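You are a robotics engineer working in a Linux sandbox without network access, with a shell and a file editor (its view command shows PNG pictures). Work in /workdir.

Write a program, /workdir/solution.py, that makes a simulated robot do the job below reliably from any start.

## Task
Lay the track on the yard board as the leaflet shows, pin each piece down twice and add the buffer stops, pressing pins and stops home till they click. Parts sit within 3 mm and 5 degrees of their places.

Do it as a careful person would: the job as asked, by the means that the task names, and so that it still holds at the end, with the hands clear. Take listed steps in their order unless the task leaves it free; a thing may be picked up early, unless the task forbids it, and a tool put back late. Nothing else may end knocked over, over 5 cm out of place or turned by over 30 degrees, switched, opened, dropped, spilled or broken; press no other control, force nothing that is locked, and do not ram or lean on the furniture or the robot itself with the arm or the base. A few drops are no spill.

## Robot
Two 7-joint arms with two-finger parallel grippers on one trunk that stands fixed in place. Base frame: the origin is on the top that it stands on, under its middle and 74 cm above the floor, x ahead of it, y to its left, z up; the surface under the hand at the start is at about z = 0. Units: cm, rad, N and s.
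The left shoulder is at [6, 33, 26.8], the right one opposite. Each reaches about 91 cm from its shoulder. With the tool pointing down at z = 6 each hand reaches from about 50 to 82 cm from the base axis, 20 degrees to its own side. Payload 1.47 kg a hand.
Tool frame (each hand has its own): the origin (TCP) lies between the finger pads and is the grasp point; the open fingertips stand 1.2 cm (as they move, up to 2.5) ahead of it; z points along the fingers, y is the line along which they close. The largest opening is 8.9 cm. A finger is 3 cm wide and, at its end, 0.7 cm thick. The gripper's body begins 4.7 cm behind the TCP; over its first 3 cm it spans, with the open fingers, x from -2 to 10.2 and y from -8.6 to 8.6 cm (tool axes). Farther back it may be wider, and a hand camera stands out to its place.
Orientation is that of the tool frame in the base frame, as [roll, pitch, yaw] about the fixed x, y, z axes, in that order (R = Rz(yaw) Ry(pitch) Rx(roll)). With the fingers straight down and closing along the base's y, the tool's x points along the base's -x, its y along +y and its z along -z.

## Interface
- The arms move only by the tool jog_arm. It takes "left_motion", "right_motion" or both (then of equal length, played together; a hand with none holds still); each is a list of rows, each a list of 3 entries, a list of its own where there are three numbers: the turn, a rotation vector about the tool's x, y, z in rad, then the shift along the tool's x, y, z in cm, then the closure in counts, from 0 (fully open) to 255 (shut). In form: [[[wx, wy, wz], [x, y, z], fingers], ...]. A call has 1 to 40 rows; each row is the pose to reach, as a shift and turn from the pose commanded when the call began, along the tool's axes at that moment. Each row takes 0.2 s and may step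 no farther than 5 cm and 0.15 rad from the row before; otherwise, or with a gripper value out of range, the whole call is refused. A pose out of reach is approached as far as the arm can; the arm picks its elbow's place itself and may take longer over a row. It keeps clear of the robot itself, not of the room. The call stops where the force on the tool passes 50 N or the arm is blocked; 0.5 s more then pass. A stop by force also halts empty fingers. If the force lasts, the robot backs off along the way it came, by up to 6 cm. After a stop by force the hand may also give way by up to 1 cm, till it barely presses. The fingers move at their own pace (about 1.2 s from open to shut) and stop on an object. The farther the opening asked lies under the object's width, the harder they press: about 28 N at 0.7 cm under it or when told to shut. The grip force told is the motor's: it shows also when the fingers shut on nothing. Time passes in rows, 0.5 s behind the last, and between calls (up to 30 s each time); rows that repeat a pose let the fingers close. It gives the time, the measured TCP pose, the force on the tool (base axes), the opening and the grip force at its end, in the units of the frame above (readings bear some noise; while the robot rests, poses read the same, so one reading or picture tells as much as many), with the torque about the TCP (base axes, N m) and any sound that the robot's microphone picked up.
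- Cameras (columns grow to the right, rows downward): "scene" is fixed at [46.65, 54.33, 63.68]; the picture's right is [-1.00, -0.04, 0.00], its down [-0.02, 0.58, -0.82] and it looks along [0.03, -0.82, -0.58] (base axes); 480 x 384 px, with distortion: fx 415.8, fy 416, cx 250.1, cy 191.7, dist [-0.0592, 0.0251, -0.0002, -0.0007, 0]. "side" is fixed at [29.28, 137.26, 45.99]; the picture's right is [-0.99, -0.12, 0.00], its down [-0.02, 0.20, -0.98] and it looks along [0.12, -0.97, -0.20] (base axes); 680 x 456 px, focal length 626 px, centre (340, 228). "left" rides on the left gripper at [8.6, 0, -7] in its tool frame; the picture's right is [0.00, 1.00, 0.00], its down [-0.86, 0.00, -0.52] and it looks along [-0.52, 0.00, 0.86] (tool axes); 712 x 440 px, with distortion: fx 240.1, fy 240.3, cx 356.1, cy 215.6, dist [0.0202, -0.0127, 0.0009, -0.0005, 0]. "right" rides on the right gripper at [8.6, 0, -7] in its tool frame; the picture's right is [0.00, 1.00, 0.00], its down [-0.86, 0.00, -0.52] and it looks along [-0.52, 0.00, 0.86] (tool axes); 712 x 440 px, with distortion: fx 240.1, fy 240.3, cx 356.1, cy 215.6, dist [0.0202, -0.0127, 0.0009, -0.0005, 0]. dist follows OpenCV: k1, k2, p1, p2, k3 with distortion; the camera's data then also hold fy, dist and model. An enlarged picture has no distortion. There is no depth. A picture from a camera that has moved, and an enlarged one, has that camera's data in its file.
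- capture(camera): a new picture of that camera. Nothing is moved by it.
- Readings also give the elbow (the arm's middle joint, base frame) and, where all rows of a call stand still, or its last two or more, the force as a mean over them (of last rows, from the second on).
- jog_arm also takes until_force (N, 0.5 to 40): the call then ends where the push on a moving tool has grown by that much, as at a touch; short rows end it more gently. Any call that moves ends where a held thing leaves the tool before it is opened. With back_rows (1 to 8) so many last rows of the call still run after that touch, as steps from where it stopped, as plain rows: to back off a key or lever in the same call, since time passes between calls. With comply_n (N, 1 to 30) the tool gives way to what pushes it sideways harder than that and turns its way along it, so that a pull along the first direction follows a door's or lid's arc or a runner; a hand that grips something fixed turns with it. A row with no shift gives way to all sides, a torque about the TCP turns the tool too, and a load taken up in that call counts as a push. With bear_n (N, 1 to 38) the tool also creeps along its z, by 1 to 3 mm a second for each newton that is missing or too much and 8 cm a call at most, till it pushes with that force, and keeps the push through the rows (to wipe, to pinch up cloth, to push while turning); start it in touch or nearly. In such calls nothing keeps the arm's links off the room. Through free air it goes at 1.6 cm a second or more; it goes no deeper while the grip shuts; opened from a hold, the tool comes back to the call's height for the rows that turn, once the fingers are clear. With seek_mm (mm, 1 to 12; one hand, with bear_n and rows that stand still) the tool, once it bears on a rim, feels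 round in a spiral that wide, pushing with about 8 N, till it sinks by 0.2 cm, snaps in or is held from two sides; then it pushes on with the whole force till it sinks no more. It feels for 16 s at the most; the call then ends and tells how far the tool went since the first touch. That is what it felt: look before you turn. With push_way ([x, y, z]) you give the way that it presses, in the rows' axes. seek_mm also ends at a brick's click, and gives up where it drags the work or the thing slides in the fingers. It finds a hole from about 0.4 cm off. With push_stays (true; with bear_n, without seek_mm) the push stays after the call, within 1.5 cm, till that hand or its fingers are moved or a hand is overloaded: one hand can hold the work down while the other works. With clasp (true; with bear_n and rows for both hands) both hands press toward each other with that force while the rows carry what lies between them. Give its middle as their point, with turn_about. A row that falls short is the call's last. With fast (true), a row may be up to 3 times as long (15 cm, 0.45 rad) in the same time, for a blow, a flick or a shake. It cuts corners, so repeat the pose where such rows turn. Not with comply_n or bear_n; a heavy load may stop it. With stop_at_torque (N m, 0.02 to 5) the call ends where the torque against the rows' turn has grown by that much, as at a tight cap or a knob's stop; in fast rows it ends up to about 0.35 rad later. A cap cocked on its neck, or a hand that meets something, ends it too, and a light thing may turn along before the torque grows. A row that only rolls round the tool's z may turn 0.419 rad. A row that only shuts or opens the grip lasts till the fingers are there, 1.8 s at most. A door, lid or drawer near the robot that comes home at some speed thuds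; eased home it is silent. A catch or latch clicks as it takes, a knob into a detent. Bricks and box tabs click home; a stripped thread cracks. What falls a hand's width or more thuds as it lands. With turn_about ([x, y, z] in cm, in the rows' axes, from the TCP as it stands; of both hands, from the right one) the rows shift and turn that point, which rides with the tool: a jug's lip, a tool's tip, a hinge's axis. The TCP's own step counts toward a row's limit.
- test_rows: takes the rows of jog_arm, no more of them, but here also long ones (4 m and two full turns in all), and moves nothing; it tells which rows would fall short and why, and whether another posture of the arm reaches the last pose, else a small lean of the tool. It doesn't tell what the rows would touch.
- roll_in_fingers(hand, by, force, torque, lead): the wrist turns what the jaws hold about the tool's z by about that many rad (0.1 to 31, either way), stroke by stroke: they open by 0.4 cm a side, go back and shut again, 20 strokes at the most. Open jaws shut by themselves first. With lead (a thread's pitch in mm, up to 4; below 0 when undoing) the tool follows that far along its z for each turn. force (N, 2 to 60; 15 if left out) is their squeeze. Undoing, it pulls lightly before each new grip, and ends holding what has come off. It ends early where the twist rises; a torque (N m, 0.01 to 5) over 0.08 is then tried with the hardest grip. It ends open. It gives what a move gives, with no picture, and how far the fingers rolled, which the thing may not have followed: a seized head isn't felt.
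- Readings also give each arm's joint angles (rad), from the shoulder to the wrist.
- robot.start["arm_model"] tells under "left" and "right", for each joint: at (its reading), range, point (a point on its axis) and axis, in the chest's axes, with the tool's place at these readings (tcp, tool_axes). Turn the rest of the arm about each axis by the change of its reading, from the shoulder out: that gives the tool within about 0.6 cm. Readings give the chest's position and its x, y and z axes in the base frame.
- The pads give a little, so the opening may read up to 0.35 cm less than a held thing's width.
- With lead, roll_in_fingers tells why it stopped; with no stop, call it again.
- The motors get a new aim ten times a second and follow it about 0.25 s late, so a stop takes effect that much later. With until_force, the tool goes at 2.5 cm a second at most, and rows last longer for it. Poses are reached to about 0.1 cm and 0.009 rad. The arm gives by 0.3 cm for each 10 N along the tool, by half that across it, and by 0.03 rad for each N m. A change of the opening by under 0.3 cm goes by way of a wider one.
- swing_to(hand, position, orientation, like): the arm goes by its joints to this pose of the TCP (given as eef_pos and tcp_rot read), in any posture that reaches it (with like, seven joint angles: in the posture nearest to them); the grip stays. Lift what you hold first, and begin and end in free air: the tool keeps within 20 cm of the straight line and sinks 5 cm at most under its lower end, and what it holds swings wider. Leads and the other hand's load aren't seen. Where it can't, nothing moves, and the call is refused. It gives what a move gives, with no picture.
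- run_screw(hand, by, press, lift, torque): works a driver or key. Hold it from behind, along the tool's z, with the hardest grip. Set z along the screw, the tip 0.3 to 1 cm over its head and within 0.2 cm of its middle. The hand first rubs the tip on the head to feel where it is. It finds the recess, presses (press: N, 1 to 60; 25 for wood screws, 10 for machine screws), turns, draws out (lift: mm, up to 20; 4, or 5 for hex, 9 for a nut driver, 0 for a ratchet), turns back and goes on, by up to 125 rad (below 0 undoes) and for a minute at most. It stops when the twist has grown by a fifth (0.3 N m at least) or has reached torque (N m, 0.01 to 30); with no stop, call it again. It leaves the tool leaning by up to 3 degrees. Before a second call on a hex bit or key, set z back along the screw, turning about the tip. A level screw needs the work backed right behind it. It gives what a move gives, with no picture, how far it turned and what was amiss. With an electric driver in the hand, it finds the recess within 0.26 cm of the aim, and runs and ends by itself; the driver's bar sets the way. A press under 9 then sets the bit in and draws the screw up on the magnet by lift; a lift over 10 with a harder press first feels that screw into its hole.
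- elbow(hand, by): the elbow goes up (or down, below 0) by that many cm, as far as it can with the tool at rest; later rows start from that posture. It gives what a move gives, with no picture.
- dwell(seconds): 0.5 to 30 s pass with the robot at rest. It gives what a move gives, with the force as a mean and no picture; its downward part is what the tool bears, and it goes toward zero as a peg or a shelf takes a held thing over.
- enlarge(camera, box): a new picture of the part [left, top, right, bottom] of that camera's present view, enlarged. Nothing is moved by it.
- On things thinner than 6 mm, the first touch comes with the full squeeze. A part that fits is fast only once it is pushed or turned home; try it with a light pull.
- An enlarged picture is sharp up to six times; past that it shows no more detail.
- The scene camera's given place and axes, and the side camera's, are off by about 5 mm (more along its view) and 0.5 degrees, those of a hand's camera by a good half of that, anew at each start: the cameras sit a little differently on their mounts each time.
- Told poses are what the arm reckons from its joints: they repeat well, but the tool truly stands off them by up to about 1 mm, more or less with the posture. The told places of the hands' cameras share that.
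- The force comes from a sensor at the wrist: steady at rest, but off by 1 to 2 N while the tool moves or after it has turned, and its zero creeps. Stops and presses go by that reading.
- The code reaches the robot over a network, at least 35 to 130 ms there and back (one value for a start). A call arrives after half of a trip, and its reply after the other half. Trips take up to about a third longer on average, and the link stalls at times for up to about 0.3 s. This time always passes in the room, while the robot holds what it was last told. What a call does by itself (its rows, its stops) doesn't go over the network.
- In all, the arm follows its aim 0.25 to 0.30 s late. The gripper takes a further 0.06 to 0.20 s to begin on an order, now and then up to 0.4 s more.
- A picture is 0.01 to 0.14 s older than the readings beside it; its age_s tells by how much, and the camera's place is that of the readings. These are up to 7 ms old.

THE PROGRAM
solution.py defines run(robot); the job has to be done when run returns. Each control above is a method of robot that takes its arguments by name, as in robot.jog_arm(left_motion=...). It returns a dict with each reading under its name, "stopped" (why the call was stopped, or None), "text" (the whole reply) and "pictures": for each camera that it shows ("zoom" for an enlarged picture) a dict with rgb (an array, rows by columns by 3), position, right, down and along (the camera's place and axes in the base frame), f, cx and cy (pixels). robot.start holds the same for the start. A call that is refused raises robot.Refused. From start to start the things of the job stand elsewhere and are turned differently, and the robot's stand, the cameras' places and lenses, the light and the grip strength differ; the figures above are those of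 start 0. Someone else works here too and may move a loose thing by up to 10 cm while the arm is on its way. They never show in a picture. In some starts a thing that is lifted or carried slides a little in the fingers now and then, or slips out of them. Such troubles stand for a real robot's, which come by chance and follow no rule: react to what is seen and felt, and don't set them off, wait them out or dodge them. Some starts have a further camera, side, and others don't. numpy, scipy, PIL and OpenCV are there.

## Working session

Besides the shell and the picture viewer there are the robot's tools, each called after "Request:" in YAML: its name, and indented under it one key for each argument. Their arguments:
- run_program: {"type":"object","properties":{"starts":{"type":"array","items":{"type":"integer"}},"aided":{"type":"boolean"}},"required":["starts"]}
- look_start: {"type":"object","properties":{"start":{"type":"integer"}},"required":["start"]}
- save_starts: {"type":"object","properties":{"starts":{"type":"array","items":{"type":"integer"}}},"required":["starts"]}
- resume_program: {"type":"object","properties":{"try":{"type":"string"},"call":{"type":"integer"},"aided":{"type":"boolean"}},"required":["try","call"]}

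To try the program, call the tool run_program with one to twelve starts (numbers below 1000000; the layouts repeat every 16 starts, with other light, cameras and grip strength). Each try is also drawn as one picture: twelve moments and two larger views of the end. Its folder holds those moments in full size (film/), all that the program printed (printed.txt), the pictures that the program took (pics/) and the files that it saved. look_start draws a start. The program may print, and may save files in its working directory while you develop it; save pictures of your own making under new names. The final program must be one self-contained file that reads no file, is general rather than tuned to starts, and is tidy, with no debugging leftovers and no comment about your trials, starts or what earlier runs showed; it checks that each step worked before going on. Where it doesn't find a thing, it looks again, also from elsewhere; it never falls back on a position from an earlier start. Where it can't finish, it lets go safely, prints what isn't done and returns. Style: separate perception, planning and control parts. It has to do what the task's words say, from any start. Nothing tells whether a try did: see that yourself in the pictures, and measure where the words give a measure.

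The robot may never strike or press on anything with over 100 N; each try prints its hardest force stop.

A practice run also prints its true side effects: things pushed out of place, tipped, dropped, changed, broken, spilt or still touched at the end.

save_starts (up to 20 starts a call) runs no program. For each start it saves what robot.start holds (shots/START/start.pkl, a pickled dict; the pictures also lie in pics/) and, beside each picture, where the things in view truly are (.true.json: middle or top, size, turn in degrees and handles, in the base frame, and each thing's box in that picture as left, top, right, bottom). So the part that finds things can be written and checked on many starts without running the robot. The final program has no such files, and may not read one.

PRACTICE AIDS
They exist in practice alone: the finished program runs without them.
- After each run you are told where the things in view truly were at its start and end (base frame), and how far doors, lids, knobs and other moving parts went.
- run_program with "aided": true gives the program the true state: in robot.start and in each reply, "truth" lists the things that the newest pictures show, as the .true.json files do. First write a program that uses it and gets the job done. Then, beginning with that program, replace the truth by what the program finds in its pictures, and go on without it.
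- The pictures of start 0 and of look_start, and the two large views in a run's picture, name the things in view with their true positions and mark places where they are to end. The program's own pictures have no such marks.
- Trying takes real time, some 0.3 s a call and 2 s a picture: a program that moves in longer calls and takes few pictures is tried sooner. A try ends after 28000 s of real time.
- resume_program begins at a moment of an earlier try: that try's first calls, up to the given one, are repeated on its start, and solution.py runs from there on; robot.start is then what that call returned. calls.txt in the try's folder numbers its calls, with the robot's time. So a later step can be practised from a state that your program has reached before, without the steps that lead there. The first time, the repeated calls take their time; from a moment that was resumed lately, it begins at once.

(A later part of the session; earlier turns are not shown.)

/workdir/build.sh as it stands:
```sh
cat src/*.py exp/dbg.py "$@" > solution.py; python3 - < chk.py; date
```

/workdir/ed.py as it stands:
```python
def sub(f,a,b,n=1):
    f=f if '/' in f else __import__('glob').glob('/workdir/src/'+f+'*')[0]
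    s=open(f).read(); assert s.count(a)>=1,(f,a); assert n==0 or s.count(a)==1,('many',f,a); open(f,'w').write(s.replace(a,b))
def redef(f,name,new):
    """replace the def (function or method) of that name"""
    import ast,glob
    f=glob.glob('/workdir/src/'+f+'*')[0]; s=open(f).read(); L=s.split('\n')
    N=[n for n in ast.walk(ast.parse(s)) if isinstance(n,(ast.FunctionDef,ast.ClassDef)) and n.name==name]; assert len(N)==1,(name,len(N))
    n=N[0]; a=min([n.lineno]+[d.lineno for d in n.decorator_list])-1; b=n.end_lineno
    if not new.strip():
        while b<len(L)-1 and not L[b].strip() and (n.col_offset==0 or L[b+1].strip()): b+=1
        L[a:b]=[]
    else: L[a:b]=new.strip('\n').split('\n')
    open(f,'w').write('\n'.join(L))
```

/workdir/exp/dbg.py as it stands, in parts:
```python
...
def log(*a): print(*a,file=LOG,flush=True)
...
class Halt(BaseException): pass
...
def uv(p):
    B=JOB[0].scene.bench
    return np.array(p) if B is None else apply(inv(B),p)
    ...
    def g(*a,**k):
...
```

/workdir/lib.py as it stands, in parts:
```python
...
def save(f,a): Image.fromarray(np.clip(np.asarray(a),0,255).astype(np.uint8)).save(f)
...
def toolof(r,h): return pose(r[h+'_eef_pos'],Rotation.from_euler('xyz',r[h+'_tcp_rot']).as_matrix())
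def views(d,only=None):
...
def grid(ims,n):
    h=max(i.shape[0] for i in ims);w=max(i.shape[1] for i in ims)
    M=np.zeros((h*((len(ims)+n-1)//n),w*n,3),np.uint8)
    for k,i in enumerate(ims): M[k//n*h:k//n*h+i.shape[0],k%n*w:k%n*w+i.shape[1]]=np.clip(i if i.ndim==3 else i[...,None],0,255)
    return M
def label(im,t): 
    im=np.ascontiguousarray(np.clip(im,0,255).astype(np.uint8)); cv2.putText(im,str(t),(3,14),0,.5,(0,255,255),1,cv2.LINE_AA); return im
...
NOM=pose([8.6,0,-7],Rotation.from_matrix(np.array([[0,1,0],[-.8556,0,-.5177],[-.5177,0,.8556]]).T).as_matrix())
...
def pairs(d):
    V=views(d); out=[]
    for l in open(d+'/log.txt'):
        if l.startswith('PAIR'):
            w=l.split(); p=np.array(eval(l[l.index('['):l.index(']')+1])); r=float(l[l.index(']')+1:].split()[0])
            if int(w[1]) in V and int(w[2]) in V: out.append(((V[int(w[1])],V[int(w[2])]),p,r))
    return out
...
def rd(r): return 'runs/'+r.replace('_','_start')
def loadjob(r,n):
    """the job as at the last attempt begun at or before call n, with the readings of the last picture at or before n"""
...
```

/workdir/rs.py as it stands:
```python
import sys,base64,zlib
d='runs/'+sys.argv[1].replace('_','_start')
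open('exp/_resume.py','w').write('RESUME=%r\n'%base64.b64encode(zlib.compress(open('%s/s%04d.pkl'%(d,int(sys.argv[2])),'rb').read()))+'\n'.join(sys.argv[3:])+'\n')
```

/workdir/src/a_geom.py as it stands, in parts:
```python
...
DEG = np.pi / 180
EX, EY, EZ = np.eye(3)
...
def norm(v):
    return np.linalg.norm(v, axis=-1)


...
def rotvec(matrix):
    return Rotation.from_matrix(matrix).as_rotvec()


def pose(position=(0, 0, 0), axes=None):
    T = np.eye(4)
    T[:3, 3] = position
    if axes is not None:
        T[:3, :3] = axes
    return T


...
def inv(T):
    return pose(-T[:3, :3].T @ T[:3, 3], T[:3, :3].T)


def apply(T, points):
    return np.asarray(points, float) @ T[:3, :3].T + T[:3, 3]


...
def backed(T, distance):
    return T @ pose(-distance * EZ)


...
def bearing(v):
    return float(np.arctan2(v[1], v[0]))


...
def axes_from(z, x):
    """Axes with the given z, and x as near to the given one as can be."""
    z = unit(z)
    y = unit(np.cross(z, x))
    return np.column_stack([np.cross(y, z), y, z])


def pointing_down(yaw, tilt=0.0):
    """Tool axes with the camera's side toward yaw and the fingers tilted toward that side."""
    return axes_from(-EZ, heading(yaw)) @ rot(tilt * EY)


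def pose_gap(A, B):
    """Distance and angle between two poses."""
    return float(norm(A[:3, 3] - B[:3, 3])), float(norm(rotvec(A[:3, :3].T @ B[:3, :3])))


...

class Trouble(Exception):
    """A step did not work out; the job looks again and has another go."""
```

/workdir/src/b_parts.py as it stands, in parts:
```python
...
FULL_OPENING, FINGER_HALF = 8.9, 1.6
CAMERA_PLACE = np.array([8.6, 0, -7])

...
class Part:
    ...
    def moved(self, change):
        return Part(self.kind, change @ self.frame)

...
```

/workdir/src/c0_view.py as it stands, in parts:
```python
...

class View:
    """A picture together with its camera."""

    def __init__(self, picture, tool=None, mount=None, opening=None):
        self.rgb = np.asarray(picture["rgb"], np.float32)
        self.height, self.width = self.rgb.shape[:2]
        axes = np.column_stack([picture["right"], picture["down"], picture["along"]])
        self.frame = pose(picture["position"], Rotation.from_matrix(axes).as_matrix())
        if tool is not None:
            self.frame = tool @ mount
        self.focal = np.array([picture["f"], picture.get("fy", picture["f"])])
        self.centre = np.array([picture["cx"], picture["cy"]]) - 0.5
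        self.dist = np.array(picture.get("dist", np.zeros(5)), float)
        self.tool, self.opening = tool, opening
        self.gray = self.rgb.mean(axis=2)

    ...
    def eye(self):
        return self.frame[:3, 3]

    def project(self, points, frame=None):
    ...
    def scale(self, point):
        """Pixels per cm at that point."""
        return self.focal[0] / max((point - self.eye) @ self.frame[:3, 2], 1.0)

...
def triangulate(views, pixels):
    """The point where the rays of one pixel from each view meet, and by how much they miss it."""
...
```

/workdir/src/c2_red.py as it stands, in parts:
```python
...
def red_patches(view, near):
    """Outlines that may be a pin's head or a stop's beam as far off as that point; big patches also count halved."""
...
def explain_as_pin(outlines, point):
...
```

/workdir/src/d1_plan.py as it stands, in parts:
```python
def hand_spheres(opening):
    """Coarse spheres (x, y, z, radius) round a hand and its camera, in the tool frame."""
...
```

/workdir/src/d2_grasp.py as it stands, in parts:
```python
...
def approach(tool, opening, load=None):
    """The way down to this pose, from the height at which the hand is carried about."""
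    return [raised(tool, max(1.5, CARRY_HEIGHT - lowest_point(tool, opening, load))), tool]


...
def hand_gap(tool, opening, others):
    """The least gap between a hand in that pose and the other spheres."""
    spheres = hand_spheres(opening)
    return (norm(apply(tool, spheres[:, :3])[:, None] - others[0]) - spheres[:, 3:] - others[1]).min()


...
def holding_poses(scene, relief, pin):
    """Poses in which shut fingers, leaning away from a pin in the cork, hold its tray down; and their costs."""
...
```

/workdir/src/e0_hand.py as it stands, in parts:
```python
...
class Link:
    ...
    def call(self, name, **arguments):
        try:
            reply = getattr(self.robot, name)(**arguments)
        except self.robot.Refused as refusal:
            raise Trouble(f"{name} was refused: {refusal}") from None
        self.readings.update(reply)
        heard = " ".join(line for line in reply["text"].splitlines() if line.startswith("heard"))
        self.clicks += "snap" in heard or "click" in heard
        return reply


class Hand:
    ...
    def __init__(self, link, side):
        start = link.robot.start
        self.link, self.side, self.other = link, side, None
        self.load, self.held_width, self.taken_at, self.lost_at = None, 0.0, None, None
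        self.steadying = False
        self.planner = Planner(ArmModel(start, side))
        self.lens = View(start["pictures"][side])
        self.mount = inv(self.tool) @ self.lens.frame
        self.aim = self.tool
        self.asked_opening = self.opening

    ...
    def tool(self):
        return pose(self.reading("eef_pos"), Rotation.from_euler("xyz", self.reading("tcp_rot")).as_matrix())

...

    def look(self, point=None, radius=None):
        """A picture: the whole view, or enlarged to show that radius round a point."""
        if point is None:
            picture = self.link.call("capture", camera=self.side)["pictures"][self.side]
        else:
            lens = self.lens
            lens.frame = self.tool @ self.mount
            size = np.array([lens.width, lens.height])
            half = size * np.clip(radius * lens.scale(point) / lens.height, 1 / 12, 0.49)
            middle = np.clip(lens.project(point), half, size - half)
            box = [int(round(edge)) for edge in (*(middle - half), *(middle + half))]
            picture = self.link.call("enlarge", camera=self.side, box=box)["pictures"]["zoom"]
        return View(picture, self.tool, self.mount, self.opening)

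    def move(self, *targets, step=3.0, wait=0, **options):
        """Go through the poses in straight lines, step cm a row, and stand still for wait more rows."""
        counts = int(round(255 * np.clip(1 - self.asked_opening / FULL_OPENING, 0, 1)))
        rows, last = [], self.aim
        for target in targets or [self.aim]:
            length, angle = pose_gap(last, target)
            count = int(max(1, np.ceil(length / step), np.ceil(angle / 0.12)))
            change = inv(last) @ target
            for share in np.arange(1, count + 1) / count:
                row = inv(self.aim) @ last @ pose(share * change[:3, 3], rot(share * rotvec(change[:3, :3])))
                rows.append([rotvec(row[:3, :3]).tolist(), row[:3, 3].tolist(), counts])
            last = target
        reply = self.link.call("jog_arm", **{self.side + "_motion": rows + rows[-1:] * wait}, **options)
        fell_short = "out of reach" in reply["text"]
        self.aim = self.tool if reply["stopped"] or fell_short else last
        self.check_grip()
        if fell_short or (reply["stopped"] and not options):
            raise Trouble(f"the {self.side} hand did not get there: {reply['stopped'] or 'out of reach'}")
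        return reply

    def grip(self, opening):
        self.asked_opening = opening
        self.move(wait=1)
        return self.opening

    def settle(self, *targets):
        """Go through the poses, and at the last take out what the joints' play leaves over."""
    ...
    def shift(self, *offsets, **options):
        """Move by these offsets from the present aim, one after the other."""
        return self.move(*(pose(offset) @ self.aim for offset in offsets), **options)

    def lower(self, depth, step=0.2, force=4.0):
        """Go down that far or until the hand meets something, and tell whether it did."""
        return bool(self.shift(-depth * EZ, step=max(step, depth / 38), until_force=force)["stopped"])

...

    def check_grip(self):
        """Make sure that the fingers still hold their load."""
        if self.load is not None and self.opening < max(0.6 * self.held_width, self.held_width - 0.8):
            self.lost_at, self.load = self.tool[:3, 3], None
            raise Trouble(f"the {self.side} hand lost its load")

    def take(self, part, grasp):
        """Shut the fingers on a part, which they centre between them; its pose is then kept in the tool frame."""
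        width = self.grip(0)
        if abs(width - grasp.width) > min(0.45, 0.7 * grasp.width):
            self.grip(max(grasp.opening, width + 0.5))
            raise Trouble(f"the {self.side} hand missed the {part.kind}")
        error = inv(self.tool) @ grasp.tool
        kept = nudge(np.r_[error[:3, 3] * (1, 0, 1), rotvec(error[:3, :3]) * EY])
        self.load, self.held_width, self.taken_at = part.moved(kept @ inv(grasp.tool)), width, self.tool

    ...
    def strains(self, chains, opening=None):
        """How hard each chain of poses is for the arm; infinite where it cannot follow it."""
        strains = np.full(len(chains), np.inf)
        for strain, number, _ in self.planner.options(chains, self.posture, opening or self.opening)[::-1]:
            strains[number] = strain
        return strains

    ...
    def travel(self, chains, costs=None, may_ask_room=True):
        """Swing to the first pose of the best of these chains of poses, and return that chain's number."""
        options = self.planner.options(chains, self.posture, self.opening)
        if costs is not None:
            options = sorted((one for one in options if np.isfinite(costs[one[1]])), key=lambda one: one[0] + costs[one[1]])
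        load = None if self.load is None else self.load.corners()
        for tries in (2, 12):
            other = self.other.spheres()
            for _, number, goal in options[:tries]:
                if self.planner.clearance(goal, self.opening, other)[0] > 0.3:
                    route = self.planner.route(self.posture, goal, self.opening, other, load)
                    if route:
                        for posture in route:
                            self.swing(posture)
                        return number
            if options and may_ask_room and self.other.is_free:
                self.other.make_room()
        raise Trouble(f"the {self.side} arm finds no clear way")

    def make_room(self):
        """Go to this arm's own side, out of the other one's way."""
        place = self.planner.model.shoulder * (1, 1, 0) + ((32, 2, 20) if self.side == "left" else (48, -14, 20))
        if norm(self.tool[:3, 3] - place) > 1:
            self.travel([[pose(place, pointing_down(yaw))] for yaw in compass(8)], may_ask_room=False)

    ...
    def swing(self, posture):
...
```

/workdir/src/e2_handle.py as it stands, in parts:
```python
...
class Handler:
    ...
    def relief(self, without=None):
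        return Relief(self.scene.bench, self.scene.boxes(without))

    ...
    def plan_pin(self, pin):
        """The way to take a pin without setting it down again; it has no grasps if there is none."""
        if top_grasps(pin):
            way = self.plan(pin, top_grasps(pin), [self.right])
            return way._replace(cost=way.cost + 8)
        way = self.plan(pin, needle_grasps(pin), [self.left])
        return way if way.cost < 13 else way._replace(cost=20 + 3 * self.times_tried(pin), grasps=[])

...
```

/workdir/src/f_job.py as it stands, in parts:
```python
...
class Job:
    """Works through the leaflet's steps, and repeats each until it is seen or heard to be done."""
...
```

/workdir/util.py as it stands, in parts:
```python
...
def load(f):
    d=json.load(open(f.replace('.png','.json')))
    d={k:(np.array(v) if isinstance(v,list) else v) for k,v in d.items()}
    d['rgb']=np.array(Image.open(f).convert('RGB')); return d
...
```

```bash
cd /workdir && W=150 ./lg 025_35 274 280;  W=150 ./lg 025_35 355 361 | grep -v "^#"; W=250 ./lg 025_35 361 372 | grep PAIR;  W=250 ./lg 025_35 395 403 | grep -v '^#'; W=250 ./lg 025_32 430 442 | grep -v jog; python3 - <<'E'
from lib import *
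ims=[]
for r,ns in (('025_33',[210,212]),('025_32',range(430,443)),('025_35',[361]),('025_40',[299]),('025_47',[463])):
    for v in views(rd(r),ns).values(): ims.append(label(cv2.resize(v.rgb*1.2,(400,247),interpolation=cv2.INTER_AREA),r+' %d'%v.n))
save('v/a.png',grid(ims,4))
E
```

```text
# 274 jog l t408 [  5.03 -30.49   4.1 ] F [ 0.3 -0.1  0.1] w 1.56 uf  
# 275 pic l
# 276 jog l t410 [  5.04 -30.5    2.6 ] F [-0.2  0.2  0.8] w 1.56 uf  
# 277 jog l t412 [  5.04 -30.5    2.59] F [-0.1  0.2  0. ] w 0.12   
# 278 jog l t413 [  5.09 -30.48   8.74] F [-0.3  0.3 -0.4] w 0.12   
> hand_over 
# 279 swi l t415 [ 10.73 -22.34   8.56] F [-0.4  0.4  0.5] w 0.0   
!! 279 hand_over the left hand lost its load
> recover 
# 280 jog l t416 [ 10.74 -22.44   8.56] F [-0.2  0.5  0.5] w 0.0  stopped in row 1 (left hand): the held thing left the tool; the commanded pose is no
PAIR 355 357 x [16.52, 9.03, 0.6] 5 cpu0.2 pin(47.59,-9.07,0.60|-69,0) doubts tray 
> pick  Way(3.2 pin(47.59,-9.07,0.60|-69,0) left [('needle', 1.5, 0.0)])
!! 361 pick the pin has been moved
> recover 
PAIR 364 366 x [19.4, 1.56, 0.5] 5 cpu0.1 pin(40.29,-6.09,0.60|140,0) doubts tray 
STEP 10 call 395
> attempt  pin(35.22,-3.94,3.80|0,-90)
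> find  
> inspect  pin(47.59,-9.07,0.60|-69,0) left
> observe  [47.59 -9.07  0.6 ] 5.00 left None pin(47.59,-9.07,0.60|-69,0)
PAIR 397 399 x [16.5, 9.04, 0.6] 5 cpu0.0 doubts tray 
> observe  [47.59 -9.07  0.6 ] 15.00 left
PAIR 401 403 x [16.5, 9.04, 0.6] 15 cpu1.2 pin(53.71,-5.01,0.60|-45,0) doubts tray 
!! 403 inspect the pin is not where it was
> recover 
STEP 10 call 403
> attempt  pin(35.22,-3.94,3.80|0,-90)
> find  
> inspect  pin(53.71,-5.01,0.60|-45,0) left
> observe  [53.71 -5.01  0.6 ] 5.00 left None pin(53.71,-5.01,0.60|-45,0)
# 430 swi r t664 [-8.52 -0.79 20.01] F [ 0.5 -0.4  0. ] w 2.41   
# 431 swi l t666 [ 28.89 -41.26  21.9 ] F [-0.1 -0.3 -0.8] w 1.89   
# 432 swi l t669 [ 9.57 -7.62 10.94] F [ 0.1 -0.2 -0.5] w 1.89   
# 433 pic l
# 435 pic l
PAIR 433 435 x [54.57, -30.75, 1.2] 5 cpu0.1 pin(2.49,-12.50,1.81|138,0) doubts tray 
> move_aside  pin(2.49,-12.50,1.81|138,0)
> pick  Way(0.3 pin(2.49,-12.50,1.81|138,0) right [('across', 2.6, 0.0)])
# 436 swi l t674 [ 60.69 -47.63  19.95] F [-0.1  0.  -0.2] w 1.89   
# 437 swi r t676 [  2.46 -12.53   8.68] F [0.  0.2 0. ] w 2.41   
# 439 pic r
!! 442 pick the right hand missed the pin
> recover 
```

View /workdir/v/a.png

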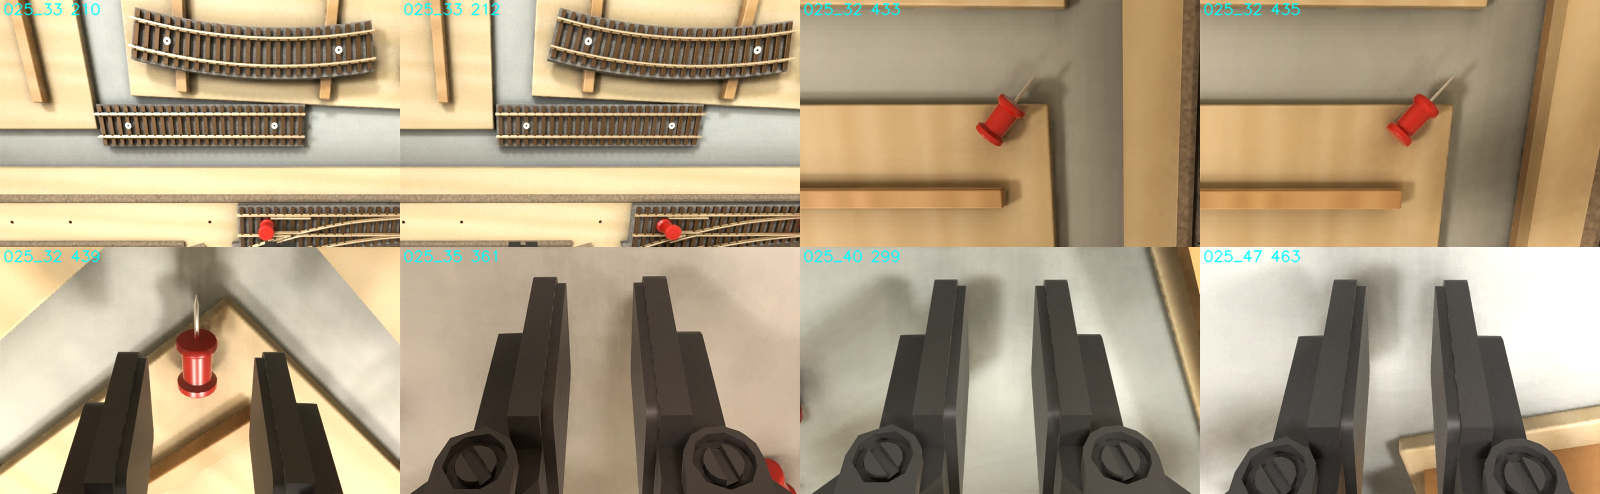

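```bash
cd /workdir && python3 - <<'E'
from lib import *
import re
allm=[]
for r in ('025_32','025_37','025_47','025_40'):
    J=loadjob(r,100); d=rd(r); last={}
    for l in open(d+'/log.txt'):
        m=re.match(r'# (\d+) (jog|swi) (\w) t\d+ \[(.*?)\]',l)
        if m: last={'n':int(m[1]),'p':np.array(m[4].split(),float),'k':m[2],'h':m[3]}
        m=re.match(r'# (\d+) pic (\w)',l)
        if m and int(m[1])>25 and last['n']==int(m[1])-1 and last['h']==m[2]:
            v=pickle.load(open(d+'/v%04d.pkl'%int(m[1]),'rb')); e=norm(J.uv(v['read'][v['cam']+'_eef_pos'])-last['p']); allm.append((last['k'],e))
            if e>.06 or (r=='025_32' and int(m[1]) in(433,435)): print(r,m[1],last['k'],'%.2f'%e,v['pic']['age_s'],end='; ')
for k in ('jog','swi'): print(k,np.percentile([e for a,e in allm if a==k],[50,75,90,97,100]))
# told camera frames vs tool
for v in views(rd('025_32'),[433,435]).values(): print((inv(v.tool)@v.told)[:3,3],v.read['left_joint angles'],v.read['left_force'])
E
grep -h "^PAIR" runs/025_*/log.txt | grep "\] 5 cpu" | grep -o "pin([^|]*|" | awk -F, '{print $3}' | sort | uniq -c | tr '\n' ' ' | tr -s ' '
```

```text
025_32 433 swi 0.00 0.021; 025_32 435 jog 0.00 0.039; jog [0.004 0.005 0.006 0.006 0.006]
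swi [0.004 0.005 0.006 0.006 0.007]
[ 8.684 -0.008 -7.058] [1.016, 0.925, -0.002, 1.072, -0.07, 0.906, 0.264] [0.1, -0.2, -0.5]
[ 8.676 -0.246 -7.06 ] [0.853, 0.846, 0.019, 1.215, -0.042, 0.836, 0.099] [-0.9, -0.3, -0.6]
 76 0.60| 1 1.12| 23 1.20| 1 1.57| 1 1.81| 1 3.19| 1 3.23| 3 3.25| 1 3.28| 2 3.29| 2 3.30| 1 3.31| 1 3.40| 
```

```bash
cd /workdir && python3 - <<'E'
from lib import *
for r in ('025_32','025_37','025_47'):
    d=rd(r); M={'left':[],'right':[]}; J=loadjob(r,100); s=J.link.robot.start
    for f in sorted(glob.glob(d+'/v*.pkl')):
        v=pickle.load(open(f,'rb')); v['pic']['rgb']=np.zeros((2,2,3)); T=inv(toolof(v['read'],v['cam']))@View(v['pic']).frame; M[v['cam']].append(np.r_[T[:3,3],rotvec(NOM[:3,:3].T@T[:3,:3])/DEG,int(f[-8:-4])])
    for k,m in M.items():
        m=np.array(m); med=np.median(m,0); e=norm((m-med)[:,:3]); T=inv(toolof(s,k))@View(s['pictures'][k]).frame
        print(r,k,med[:6],'start',T[:3,3],rotvec(NOM[:3,:3].T@T[:3,:3])/DEG,np.percentile(e,[50,75,90,100]),np.percentile(norm((m-med)[:,3:6]),[50,75,90,100]),m[e>.08,6])
print(v['pic']['position'],v['pic']['right'].tolist())
E
```

```text
025_32 left [ 8.649  0.01  -7.078  0.076 -0.014 -0.068] start [ 8.61  -0.036 -7.06 ] [-0.057  0.051 -0.04 ] [0.047 0.062 0.085 0.258] [0.098 0.132 0.191 0.32 ] [ 69.  71. 435. 617. 651. 720. 752. 786. 802.]
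025_32 right [ 8.641 -0.027 -7.004  0.06   0.024 -0.059] start [ 8.53   0.095 -7.04 ] [-0.016  0.007 -0.044] [0.095 0.117 0.137 0.174] [0.094 0.134 0.163 0.35 ] [ 12.  19.  21.  23.  25.  27.  29.  35.  38.  40.  44.  55.  67.  82.  84.  94.  95. 119. 128. 129. 138. 140. 142. 144. 148. 154. 155. 157. 158. 165. 167. 169. 171. 174. 176. 179. 186. 187. 189.
 190. 197. 199. 201. 203. 205. 207. 210. 229. 231. 233. 235. 239. 242. 248. 249. 251. 252. 259. 261. 311. 361. 363. 371. 372. 411. 413. 453. 479. 481. 490. 491. 507. 556. 565. 566. 590. 599. 600.
 610. 638. 673. 707. 741. 773. 808.]
025_37 left [ 8.638 -0.01  -7.087  0.061  0.05  -0.05 ] start [ 8.58   0.029 -7.08 ] [ 0.085 -0.04  -0.039] [0.053 0.062 0.087 0.09 ] [0.094 0.132 0.15  0.204] [  3.   5. 272.]
025_37 right [ 8.566  0.028 -7.02   0.022  0.024 -0.035] start [ 8.734  0.023 -7.013] [ 0.114 -0.027 -0.076] [0.101 0.143 0.177 0.224] [0.092 0.117 0.165 0.331] [ 10.  12.  15.  17.  19.  21.  23.  25.  27.  29.  32.  34.  37.  39.  41.  43.  56.  57.  65.  67.  80.  92.  93. 115. 117. 126. 127. 137. 139. 141. 143. 146. 152. 153. 155. 156. 165. 167. 169.
 171. 174. 176. 186. 187. 189. 190. 197. 199. 201. 203. 205. 207. 216. 217. 231. 233. 235. 237. 239. 252. 253. 255. 256. 265. 267. 318. 328. 329. 398. 440.]
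025_47 left [ 8.651 -0.002 -7.082  0.03   0.002 -0.007] start [ 8.67  -0.049 -7.1  ] [ 0.026  0.032 -0.013] [0.046 0.062 0.069 0.097] [0.059 0.092 0.113 0.15 ] [294. 563. 575. 599.]
025_47 right [ 8.671  0.004 -7.014  0.034 -0.008  0.01 ] start [ 8.486 -0.044 -7.027] [ 0.119 -0.021  0.012] [0.102 0.123 0.144 0.183] [0.063 0.084 0.112 0.306] [ 10.  12.  15.  19.  21.  23.  25.  27.  29.  33.  37.  39.  41.  43.  46.  52.  53.  55.  56.  63.  65.  80.  82.  90.  91. 112. 114. 122. 123. 132. 134. 138. 141. 147. 148. 150. 151. 162. 166.
 170. 173. 182. 190. 192. 194. 196. 198. 200. 203. 212. 220. 222. 226. 228. 230. 233. 239. 240. 252. 254. 268. 270. 281. 282. 317. 318. 342. 344. 379. 381. 395. 421. 430. 431. 479. 481. 491. 492.
 539. 541. 550. 551. 567. 606. 608. 630. 632. 634. 637. 646. 654. 656. 658. 660. 662. 664. 666. 668. 671. 673. 675. 677. 679. 681. 683. 685. 689. 692. 700. 708. 710. 712. 714. 716. 718.]
[ 55.54 -49.29  27.09] [0.7304, -0.683, 0.0019]
```

```bash
cd /workdir && python3 - <<'E'
from lib import *
for r in ('025_32','025_37','025_47'):
    d=rd(r); M={'left':[],'right':[]}
    for f in sorted(glob.glob(d+'/v*.pkl')):
        v=pickle.load(open(f,'rb')); v['pic']['rgb']=np.zeros((2,2,3)); M[v['cam']].append((toolof(v['read'],v['cam']),View(v['pic']).frame,int(f[-8:-4])))
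    for k,m in M.items():
        A=np.vstack([np.hstack([T[:3,:3],np.eye(3)]) for T,C,n in m]); out=[]
        for b in (np.concatenate([C[:3,3]-T[:3,3] for T,C,n in m]),np.concatenate([rotvec(C[:3,:3]@NOM[:3,:3].T@T[:3,:3].T)/DEG for T,C,n in m])):
            x=np.linalg.lstsq(A,b,rcond=None)[0]; e=norm((A@x-b).reshape(-1,3)); out+=[x,np.percentile(e,[50,90,100]),[m[i][2] for i in np.argsort(-e)[:3]]]
        print(r,k,*out)
E
W=150 ./lg 025_32 432 435
```

```text
025_32 left [ 8.622 -0.002 -7.005  0.019 -0.029  0.076] [0.035 0.068 0.252] [435, 69, 752] [ 0.001  0.048  0.126  0.03  -0.056  0.186] [0.076 0.147 0.355] [69, 435, 617]
025_32 right [ 8.627 -0.001 -6.998  0.069  0.069  0.015] [0.033 0.059 0.09 ] [372, 371, 261] [-0.004  0.034  0.045  0.032 -0.076  0.102] [0.07  0.135 0.303] [413, 84, 309]
025_37 left [ 8.618  0.    -6.944  0.024  0.041  0.145] [0.023 0.038 0.049] [270, 272, 340] [-0.012  0.044  0.13  -0.051  0.073  0.184] [0.065 0.078 0.116] [272, 307, 107]
025_37 right [ 8.625 -0.003 -6.999 -0.105  0.04   0.017] [0.031 0.06  0.11 ] [126, 127, 92] [-0.005  0.04   0.03  -0.034  0.06   0.079] [0.067 0.119 0.267] [93, 126, 92]
025_47 left [ 8.629 -0.002 -7.009 -0.024 -0.016  0.075] [0.031 0.051 0.121] [575, 563, 297] [0.008 0.028 0.005 0.014 0.012 0.013] [0.053 0.105 0.145] [563, 328, 366]
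025_47 right [ 8.625  0.002 -6.996  0.106 -0.028  0.018] [0.03  0.056 0.13 ] [395, 282, 281] [0.006 0.042 0.024 0.008 0.016 0.012] [0.061 0.106 0.316] [395, 282, 281]
# 432 swi l t669 [ 9.57 -7.62 10.94] F [ 0.1 -0.2 -0.5] w 1.89   
# 433 pic l
# 434 jog l t670 [  9.58 -17.92  10.91] F [-0.9 -0.3 -0.6] w 1.89   
# 435 pic l
PAIR 433 435 x [54.57, -30.75, 1.2] 5 cpu0.1 pin(2.49,-12.50,1.81|138,0) doubts tray 
> move_aside  pin(2.49,-12.50,1.81|138,0)
> pick  Way(0.3 pin(2.49,-12.50,1.81|138,0) right [('across', 2.6, 0.0)])
```

```bash
cd /workdir && python3 - <<'E'
from lib import *
for r in ('025_32','025_47','025_35'):
    d=rd(r); V=views(d); fit={}
    for k in ('left','right'):
        m=[v for v in V.values() if v.cam==k]; A=np.vstack([np.hstack([v.tool[:3,:3],np.eye(3)]) for v in m])
        x=np.linalg.lstsq(A,np.concatenate([v.told[:3,3]-v.tool[:3,3] for v in m]),rcond=None)[0]
        Rm=Rotation.from_matrix([v.tool[:3,:3].T@v.told[:3,:3] for v in m]).mean().as_matrix(); fit[k]=(pose(x[:3],Rm),x[3:])
    E=[]
    for (a,b),p,rad in pairs(d):
        if rad!=5 or min(abs(p[2]-.6),abs(p[2]-1.2))>.01: continue
        O=[min(red_patches(v,p),key=lambda o:norm(o.middle-v.project(p)),default=None) for v in (a,b)]
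        if None in O: continue
        e=[]
        for it in range(2):
            P,c=explain_as_pin(O,p); e+=[P.middle[2]-p[2],triangulate((a,b),[o.middle for o in O])[1]]
            for v in (a,b): v.frame=pose(-fit[v.cam][1])@v.told@inv(fit[v.cam][0])@inv(v.tool)@v.frame
        E.append(e)
    E=np.array(E); print(r); print(E.T.round(2))
E
```

```text
025_32
[[0.14 0.18 0.13 0.02 0.01 0.61 0.12 0.14 0.37 0.14]
 [0.02 0.01 0.03 0.01 0.03 0.05 0.01 0.02 0.05 0.03]
 [0.23 0.08 0.07 0.17 0.08 0.09 0.16 0.12 0.1  0.09]
 [0.04 0.01 0.04 0.   0.02 0.05 0.01 0.05 0.05 0.05]]
025_47
[[-0.1  -0.59 -0.58  1.9   0.02 -0.05]
 [ 0.03  0.03  0.05  0.09  0.01  0.02]
 [ 0.   -0.58 -0.51  1.64  0.02 -0.29]
 [ 0.    0.04  0.02  0.06  0.01  0.03]]
025_35
[[ 0.16  0.06  0.18  0.    0.04  0.01  0.03  0.06  0.11  0.02  0.1   0.08  0.14  0.08  0.08 -0.02  0.03  0.06]
 [ 0.03  0.02  0.02  0.05  0.    0.02  0.02  0.01  0.04  0.02  0.02  0.02  0.03  0.02  0.03  0.    0.04  0.01]
 [ 0.05  0.1   0.04  0.08  0.04  0.03  0.03  0.06  0.06  0.04  0.1   0.07  0.11  0.06  0.03  0.08  0.2   0.07]
 [ 0.03  0.02  0.04  0.04  0.    0.01  0.03  0.02  0.03  0.01  0.03  0.    0.03  0.01  0.05  0.01  0.03  0.  ]]
```

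```bash
cd /workdir && python3 - <<'E'
from ed import *
sub('b_parts','CAMERA_PLACE = np.array([8.6, 0, -7])','CAMERA_PLACE = np.array([8.625, 0, -7])\nTOLD_MOUNT = pose(CAMERA_PLACE, axes_from((-0.518, 0, 0.8554), EY))')
redef('a_geom','Trouble','''
class Trouble(Exception):
    """A step did not work out; spot is where things may no longer lie as they did."""

    def __init__(self, message, spot=None):
        super().__init__(message)
        self.spot = spot


class Refusal(Trouble):
    """The robot turned a call down, and nothing moved."""
''')
sub('e0','raise Trouble(f"{name} was refused','raise Refusal(f"{name} was refused')
sub('e0','''        self.load, self.held_width, self.taken_at, self.lost_at = None, 0.0, None, None
        self.steadying = False
''','''        self.load, self.held_width, self.steadying = None, 0.0, False
''')
sub('e0','''        self.mount = inv(self.tool) @ self.lens.frame
''','''        self.mount, self.reading_offsets = TOLD_MOUNT, []
''')
sub('e0','self.load, self.held_width, self.taken_at = part.moved(kept @ inv(grasp.tool)), width, self.tool','self.load, self.held_width = part.moved(kept @ inv(grasp.tool)), width')
redef('e0','look','''
    def look(self, point=None, radius=None):
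        """A view with the arm at rest: the whole picture, or enlarged to show that radius round a point."""
        for _ in range(3):
            before, picture = self.tool, self.picture(point, radius)
            self.refresh_pose(camera_frame(picture) @ inv(TOLD_MOUNT))
            if pose_gap(before, self.tool)[0] < 0.15:
                break
        return View(picture, self.tool, self.mount, self.opening)

    def picture(self, point, radius):
        if point is None:
            return self.link.call("capture", camera=self.side)["pictures"][self.side]
        lens = self.lens
        lens.frame = self.tool @ self.mount
        size = np.array([lens.width, lens.height])
        half = size * np.clip(radius * lens.scale(point) / lens.height, 1 / 12, 0.49)
        middle = np.clip(lens.project(point), half, size - half)
        box = [int(round(edge)) for edge in (*(middle - half), *(middle + half))]
        return self.link.call("enlarge", camera=self.side, box=box)["pictures"]["zoom"]

    def refresh_pose(self, told):
        """Take the tool's pose from a picture's data, which are newer than the readings but have their own zero."""
        self.reading_offsets.append(self.tool[:3, 3] - told[:3, 3])
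        self.link.readings[f"{self.side}_eef_pos"] = told[:3, 3] + np.median(self.reading_offsets, axis=0)
        self.link.readings[f"{self.side}_tcp_rot"] = Rotation.from_matrix(told[:3, :3]).as_euler("xyz")
''')
redef('e0','check_grip','''
    def check_grip(self):
        """Make sure that the fingers still hold their load."""
        if self.load is not None and self.opening < max(0.55 * self.held_width, self.held_width - 0.8):
            lost, self.load = self.load.moved(self.tool), None
            with contextlib.suppress(Trouble):
                self.grip(self.held_width + 1.5)
            raise Trouble(f"the {self.side} hand lost the {lost.kind}", lost.middle)
''')
sub('e0','''                    if route:
                        for posture in route:
                            self.swing(posture)
                        return number
''','''                    if route and self.follow(route):
                        return number
''')
sub('e0','''    def make_room(self''','''    def follow(self, route):
        """Swing through these postures, and tell whether the robot accepted them all."""
        with contextlib.suppress(Refusal):
            for posture in route:
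                self.swing(posture)
            return True
        return False

    def make_room(self''')
sub('c0','''class View:''','''def camera_frame(picture):
    axes = np.column_stack([picture["right"], picture["down"], picture["along"]])
    return pose(picture["position"], Rotation.from_matrix(axes).as_matrix())


class View:''')
sub('c0','''        axes = np.column_stack([picture["right"], picture["down"], picture["along"]])
        self.frame = pose(picture["position"], Rotation.from_matrix(axes).as_matrix())
        if tool is not None:
            self.frame = tool @ mount
''','''        self.frame = camera_frame(picture) if tool is None else tool @ mount
''')
E
python3 - <<'E'
from lib import *
print(rotvec(NOM[:3,:3].T@TOLD_MOUNT[:3,:3])/DEG)
J=loadjob('025_37',382); p=J.near(27,-12.6); w=J.handler.plan_pin(p); holds,costs=holding_poses(J.scene,J.handler.relief(),p); print(len(holds),len(w.grasps))
sh=hand_spheres(0)
print(np.array([max(min(hand_gap(t,g.opening,(apply(h,sh[:,:3]),sh[:,3])) for t in approach(g.tool,g.opening)) for g in w.grasps) for h in holds]).round(1))
print(J.left.strains([approach(h,0) for h in holds]).round(1))
E
cat > exp/e11.py <<'E'
def run(robot):
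    J=Job(robot); R=J.right; sc=J.scene; B=sc.bench
    p=min(sc.loose,key=lambda q:norm(uv(q.middle)[:2]-(-6.5,-11.2)))
    def tru():
        R.look(); log('T',[(uv(t['centre']),t['yaw'],t['tilt']) for t in J.link.readings['truth'] if 'straight' in t['name']])
    yaw=bearing(-B[:3,0])
    def at(u,v,z): return backed(pose(apply(B,(u,v,z)),pointing_down(yaw)),2.48)
    u,v,_=uv(p.middle)
    R.grip(2.5); R.travel([approach(at(u,v,1),2.5)]); R.settle(at(u,v,2.2)); R.lower(1.8,.1,3); log('T touch both',R.tool[2,3]-2.48); R.look(p.middle,4)
    R.grip(0); log('T w',R.opening); R.shift(3*EZ,step=1); tru(); R.lower(3,.2); R.grip(2.5); R.shift(3*EZ); 
    R.grip(0); R.settle(at(u,v-.8,2.2)); R.lower(1.8,.1,3); log('T touch rail',R.tool[2,3]-2.44)
    R.shift(-3*B[:3,0],step=.3,bear_n=4); log('T',R.force); R.shift(3*EZ); tru()
E
python3 rs.py 025_33 212; sh build.sh exp/_resume.py exp/e11.py
```

```text
[-0.021  0.     0.   ]
35 24
[-1.3 -1.6 -1.4 -1.8 -1.6 -2.3 -1.6 -1.5 -1.8 -1.5 -0.8 -0.9 -0.7 -1.1 -0.7 -1.7 -1.4 -2.  -1.5 -1.8 -0.2 -0.3 -0.1 -0.2  0.  -2.4 -1.5 -1.5 -1.6 -1.7 -0.5 -0.5 -0.5 -0.6 -0.6]
[inf 1.1 inf 1.2 inf 1.3 1.3 1.1 1.2 1.1 1.5 1.2 1.2 1.  1.1 1.2 1.2 1.3 0.7 1.1 1.2 1.1 1.4 0.7 1.1 1.2 0.9 1.5 0.6 1.2 1.4 0.8 1.6 0.6 1.2]
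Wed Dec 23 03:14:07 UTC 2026
```

Request:
resume_program:
  try: "025_start33"
  call: 212
  aided: true

```text
start 33: the program ran to its end; ended at 341 s after 17 calls; force stops 0; side effects: none; picture: runs/026_start33/film.png
truly, at the start (base frame, cm): yard board middle [36.8, -31.1, 1.6], turned 135.0 degrees; ballasted track point middle [41.2, -10.3, 1.8], turned 135.0 degrees; ballasted straight track middle [74.7, -36.7, 1.8], turned 132.0 degrees; ballasted straight track middle [61.6, -22.4, 1.8], turned 132.0 degrees; ballasted curved track middle [56.4, -27.1, 1.8], turned 132.0 degrees; ballasted straight track middle [69.5, -41.4, 1.8], turned 132.0 degrees; push pin middle [37.8, -14.7, 1.2], turned 155.0 degrees; push pin middle [19.9, 14.6, 0.6], turned 79.0 degrees; push pin middle [49.1, -6.3, 0.6], turned -122.0 degrees; push pin middle [16.0, 11.5, 0.6], turned 109.0 degrees; push pin middle [44.8, -2.2, 0.6], turned -121.0 degrees; push pin middle [24.5, 14.4, 1.2], turned -38.0 degrees; push pin middle [19.4, 18.9, 0.6], turned 164.0 degrees; push pin middle [42.0, 1.7, 1.6], turned 152.0 degrees; push pin middle [10.1, 0.7, 0.6], turned -156.0 degrees; push pin middle [44.1, 0.9, 0.6], turned 167.0 degrees
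truly, at the end (base frame, cm): yard board middle [36.8, -31.1, 1.6], turned 135.0 degrees; ballasted track point middle [50.5, -42.2, 2.6], turned 135.0 degrees; ballasted straight track middle [74.7, -36.7, 1.8], turned 132.0 degrees; ballasted straight track middle [51.4, -29.9, 0.5], turned 134.0 degrees; ballasted curved track middle [56.4, -27.1, 1.8], turned 132.0 degrees; ballasted straight track middle [69.5, -41.4, 1.8], turned 132.0 degrees; push pin middle [56.0, -45.5, 3.1], turned 75.0 degrees; push pin middle [19.9, 14.6, 0.6], turned 79.0 degrees; push pin middle [49.1, -6.3, 0.6], turned -122.0 degrees; push pin middle [16.0, 11.5, 0.6], turned 109.0 degrees; push pin middle [44.8, -2.2, 0.6], turned -121.0 degrees; push pin middle [47.6, -37.1, 3.1], turned 76.0 degrees; push pin middle [19.4, 18.9, 0.6], turned 164.0 degrees; push pin middle [42.0, 1.7, 1.6], turned 152.0 degrees; push pin middle [10.1, 0.7, 0.6], turned -156.0 degrees; push pin middle [44.1, 0.9, 0.6], turned 167.0 degrees
```

```bash
cd /workdir; W=200 ./lg 026_33 0 999
```

```text
# 213 jog r t315 [-0.29 -4.47 15.16] F [-0.3  0.6 -0.2] w 2.48   
# 214 swi r t318 [ -6.51 -11.24   8.64] F [0.  0.3 0. ] w 2.48   
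# 215 jog r t319 [ -6.52 -11.26   4.71] F [-0.1  0.8 -0.4] w 2.48   
# 216 jog r t322 [ -6.5  -11.25   3.35] F [ 0.1 -0.3  0.6] w 2.48 uf stopped in row 16 (right hand): the force on the tool changed by as much as was asked; the commanded pose now lies on the row's lin
T touch both 0.8700000000000001
# 217 pic r
# 218 jog r t324 [ -6.48 -11.24   3.39] F [-0.2  0.   1.9] w 1.89   
T w 1.89
# 219 jog r t325 [ -6.48 -11.19   6.39] F [ 0.3 -0.2  0.1] w 1.89   
# 220 pic r
T [(array([-30.66, -22.87,   1.8 ]), 132.0, 0), (array([ -6.5 , -11.24,   3.5 ]), 135.0, 0), (array([-30.32, -15.87,   1.8 ]), 132.0, 0)]
# 221 jog r t329 [ -6.53 -11.22   3.41] F [-0.2  0.1  1.3] w 1.89 uf  
# 222 jog r t330 [ -6.51 -11.2    3.38] F [ 0.  -0.1 -0.4] w 2.52   
# 223 jog r t331 [ -6.51 -11.16   6.36] F [-0.3 -0.1 -0.4] w 2.52   
# 224 jog r t333 [ -6.52 -11.17   6.35] F [-0.4 -0.2 -0.3] w 0.0   
# 225 jog r t334 [ -6.56 -12.01   4.7 ] F [-0.5 -0.3  0.3] w 0.0   
# 226 jog r t337 [ -6.55 -12.01   3.54] F [0.  0.  0.2] w 0.0 uf stopped in row 15 (right hand): the force on the tool changed by as much as was asked; the commanded pose now lies on the row's line, a
T touch rail 1.1
# 227 jog r t340 [ -9.57 -11.98   3.52] F [-0.4  1.   3.4] w 0.0   
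T [-0.4  1.   3.4]
# 228 jog r t341 [ -9.48 -11.89   6.38] F [ 0.4 -0.5  0. ] w 0.0   
# 229 pic r
T [(array([-30.66, -22.87,   1.8 ]), 132.0, 0), (array([ -9.4 , -11.17,   0.5 ]), 134.0, 0), (array([-30.32, -15.87,   1.8 ]), 132.0, 0)]
```

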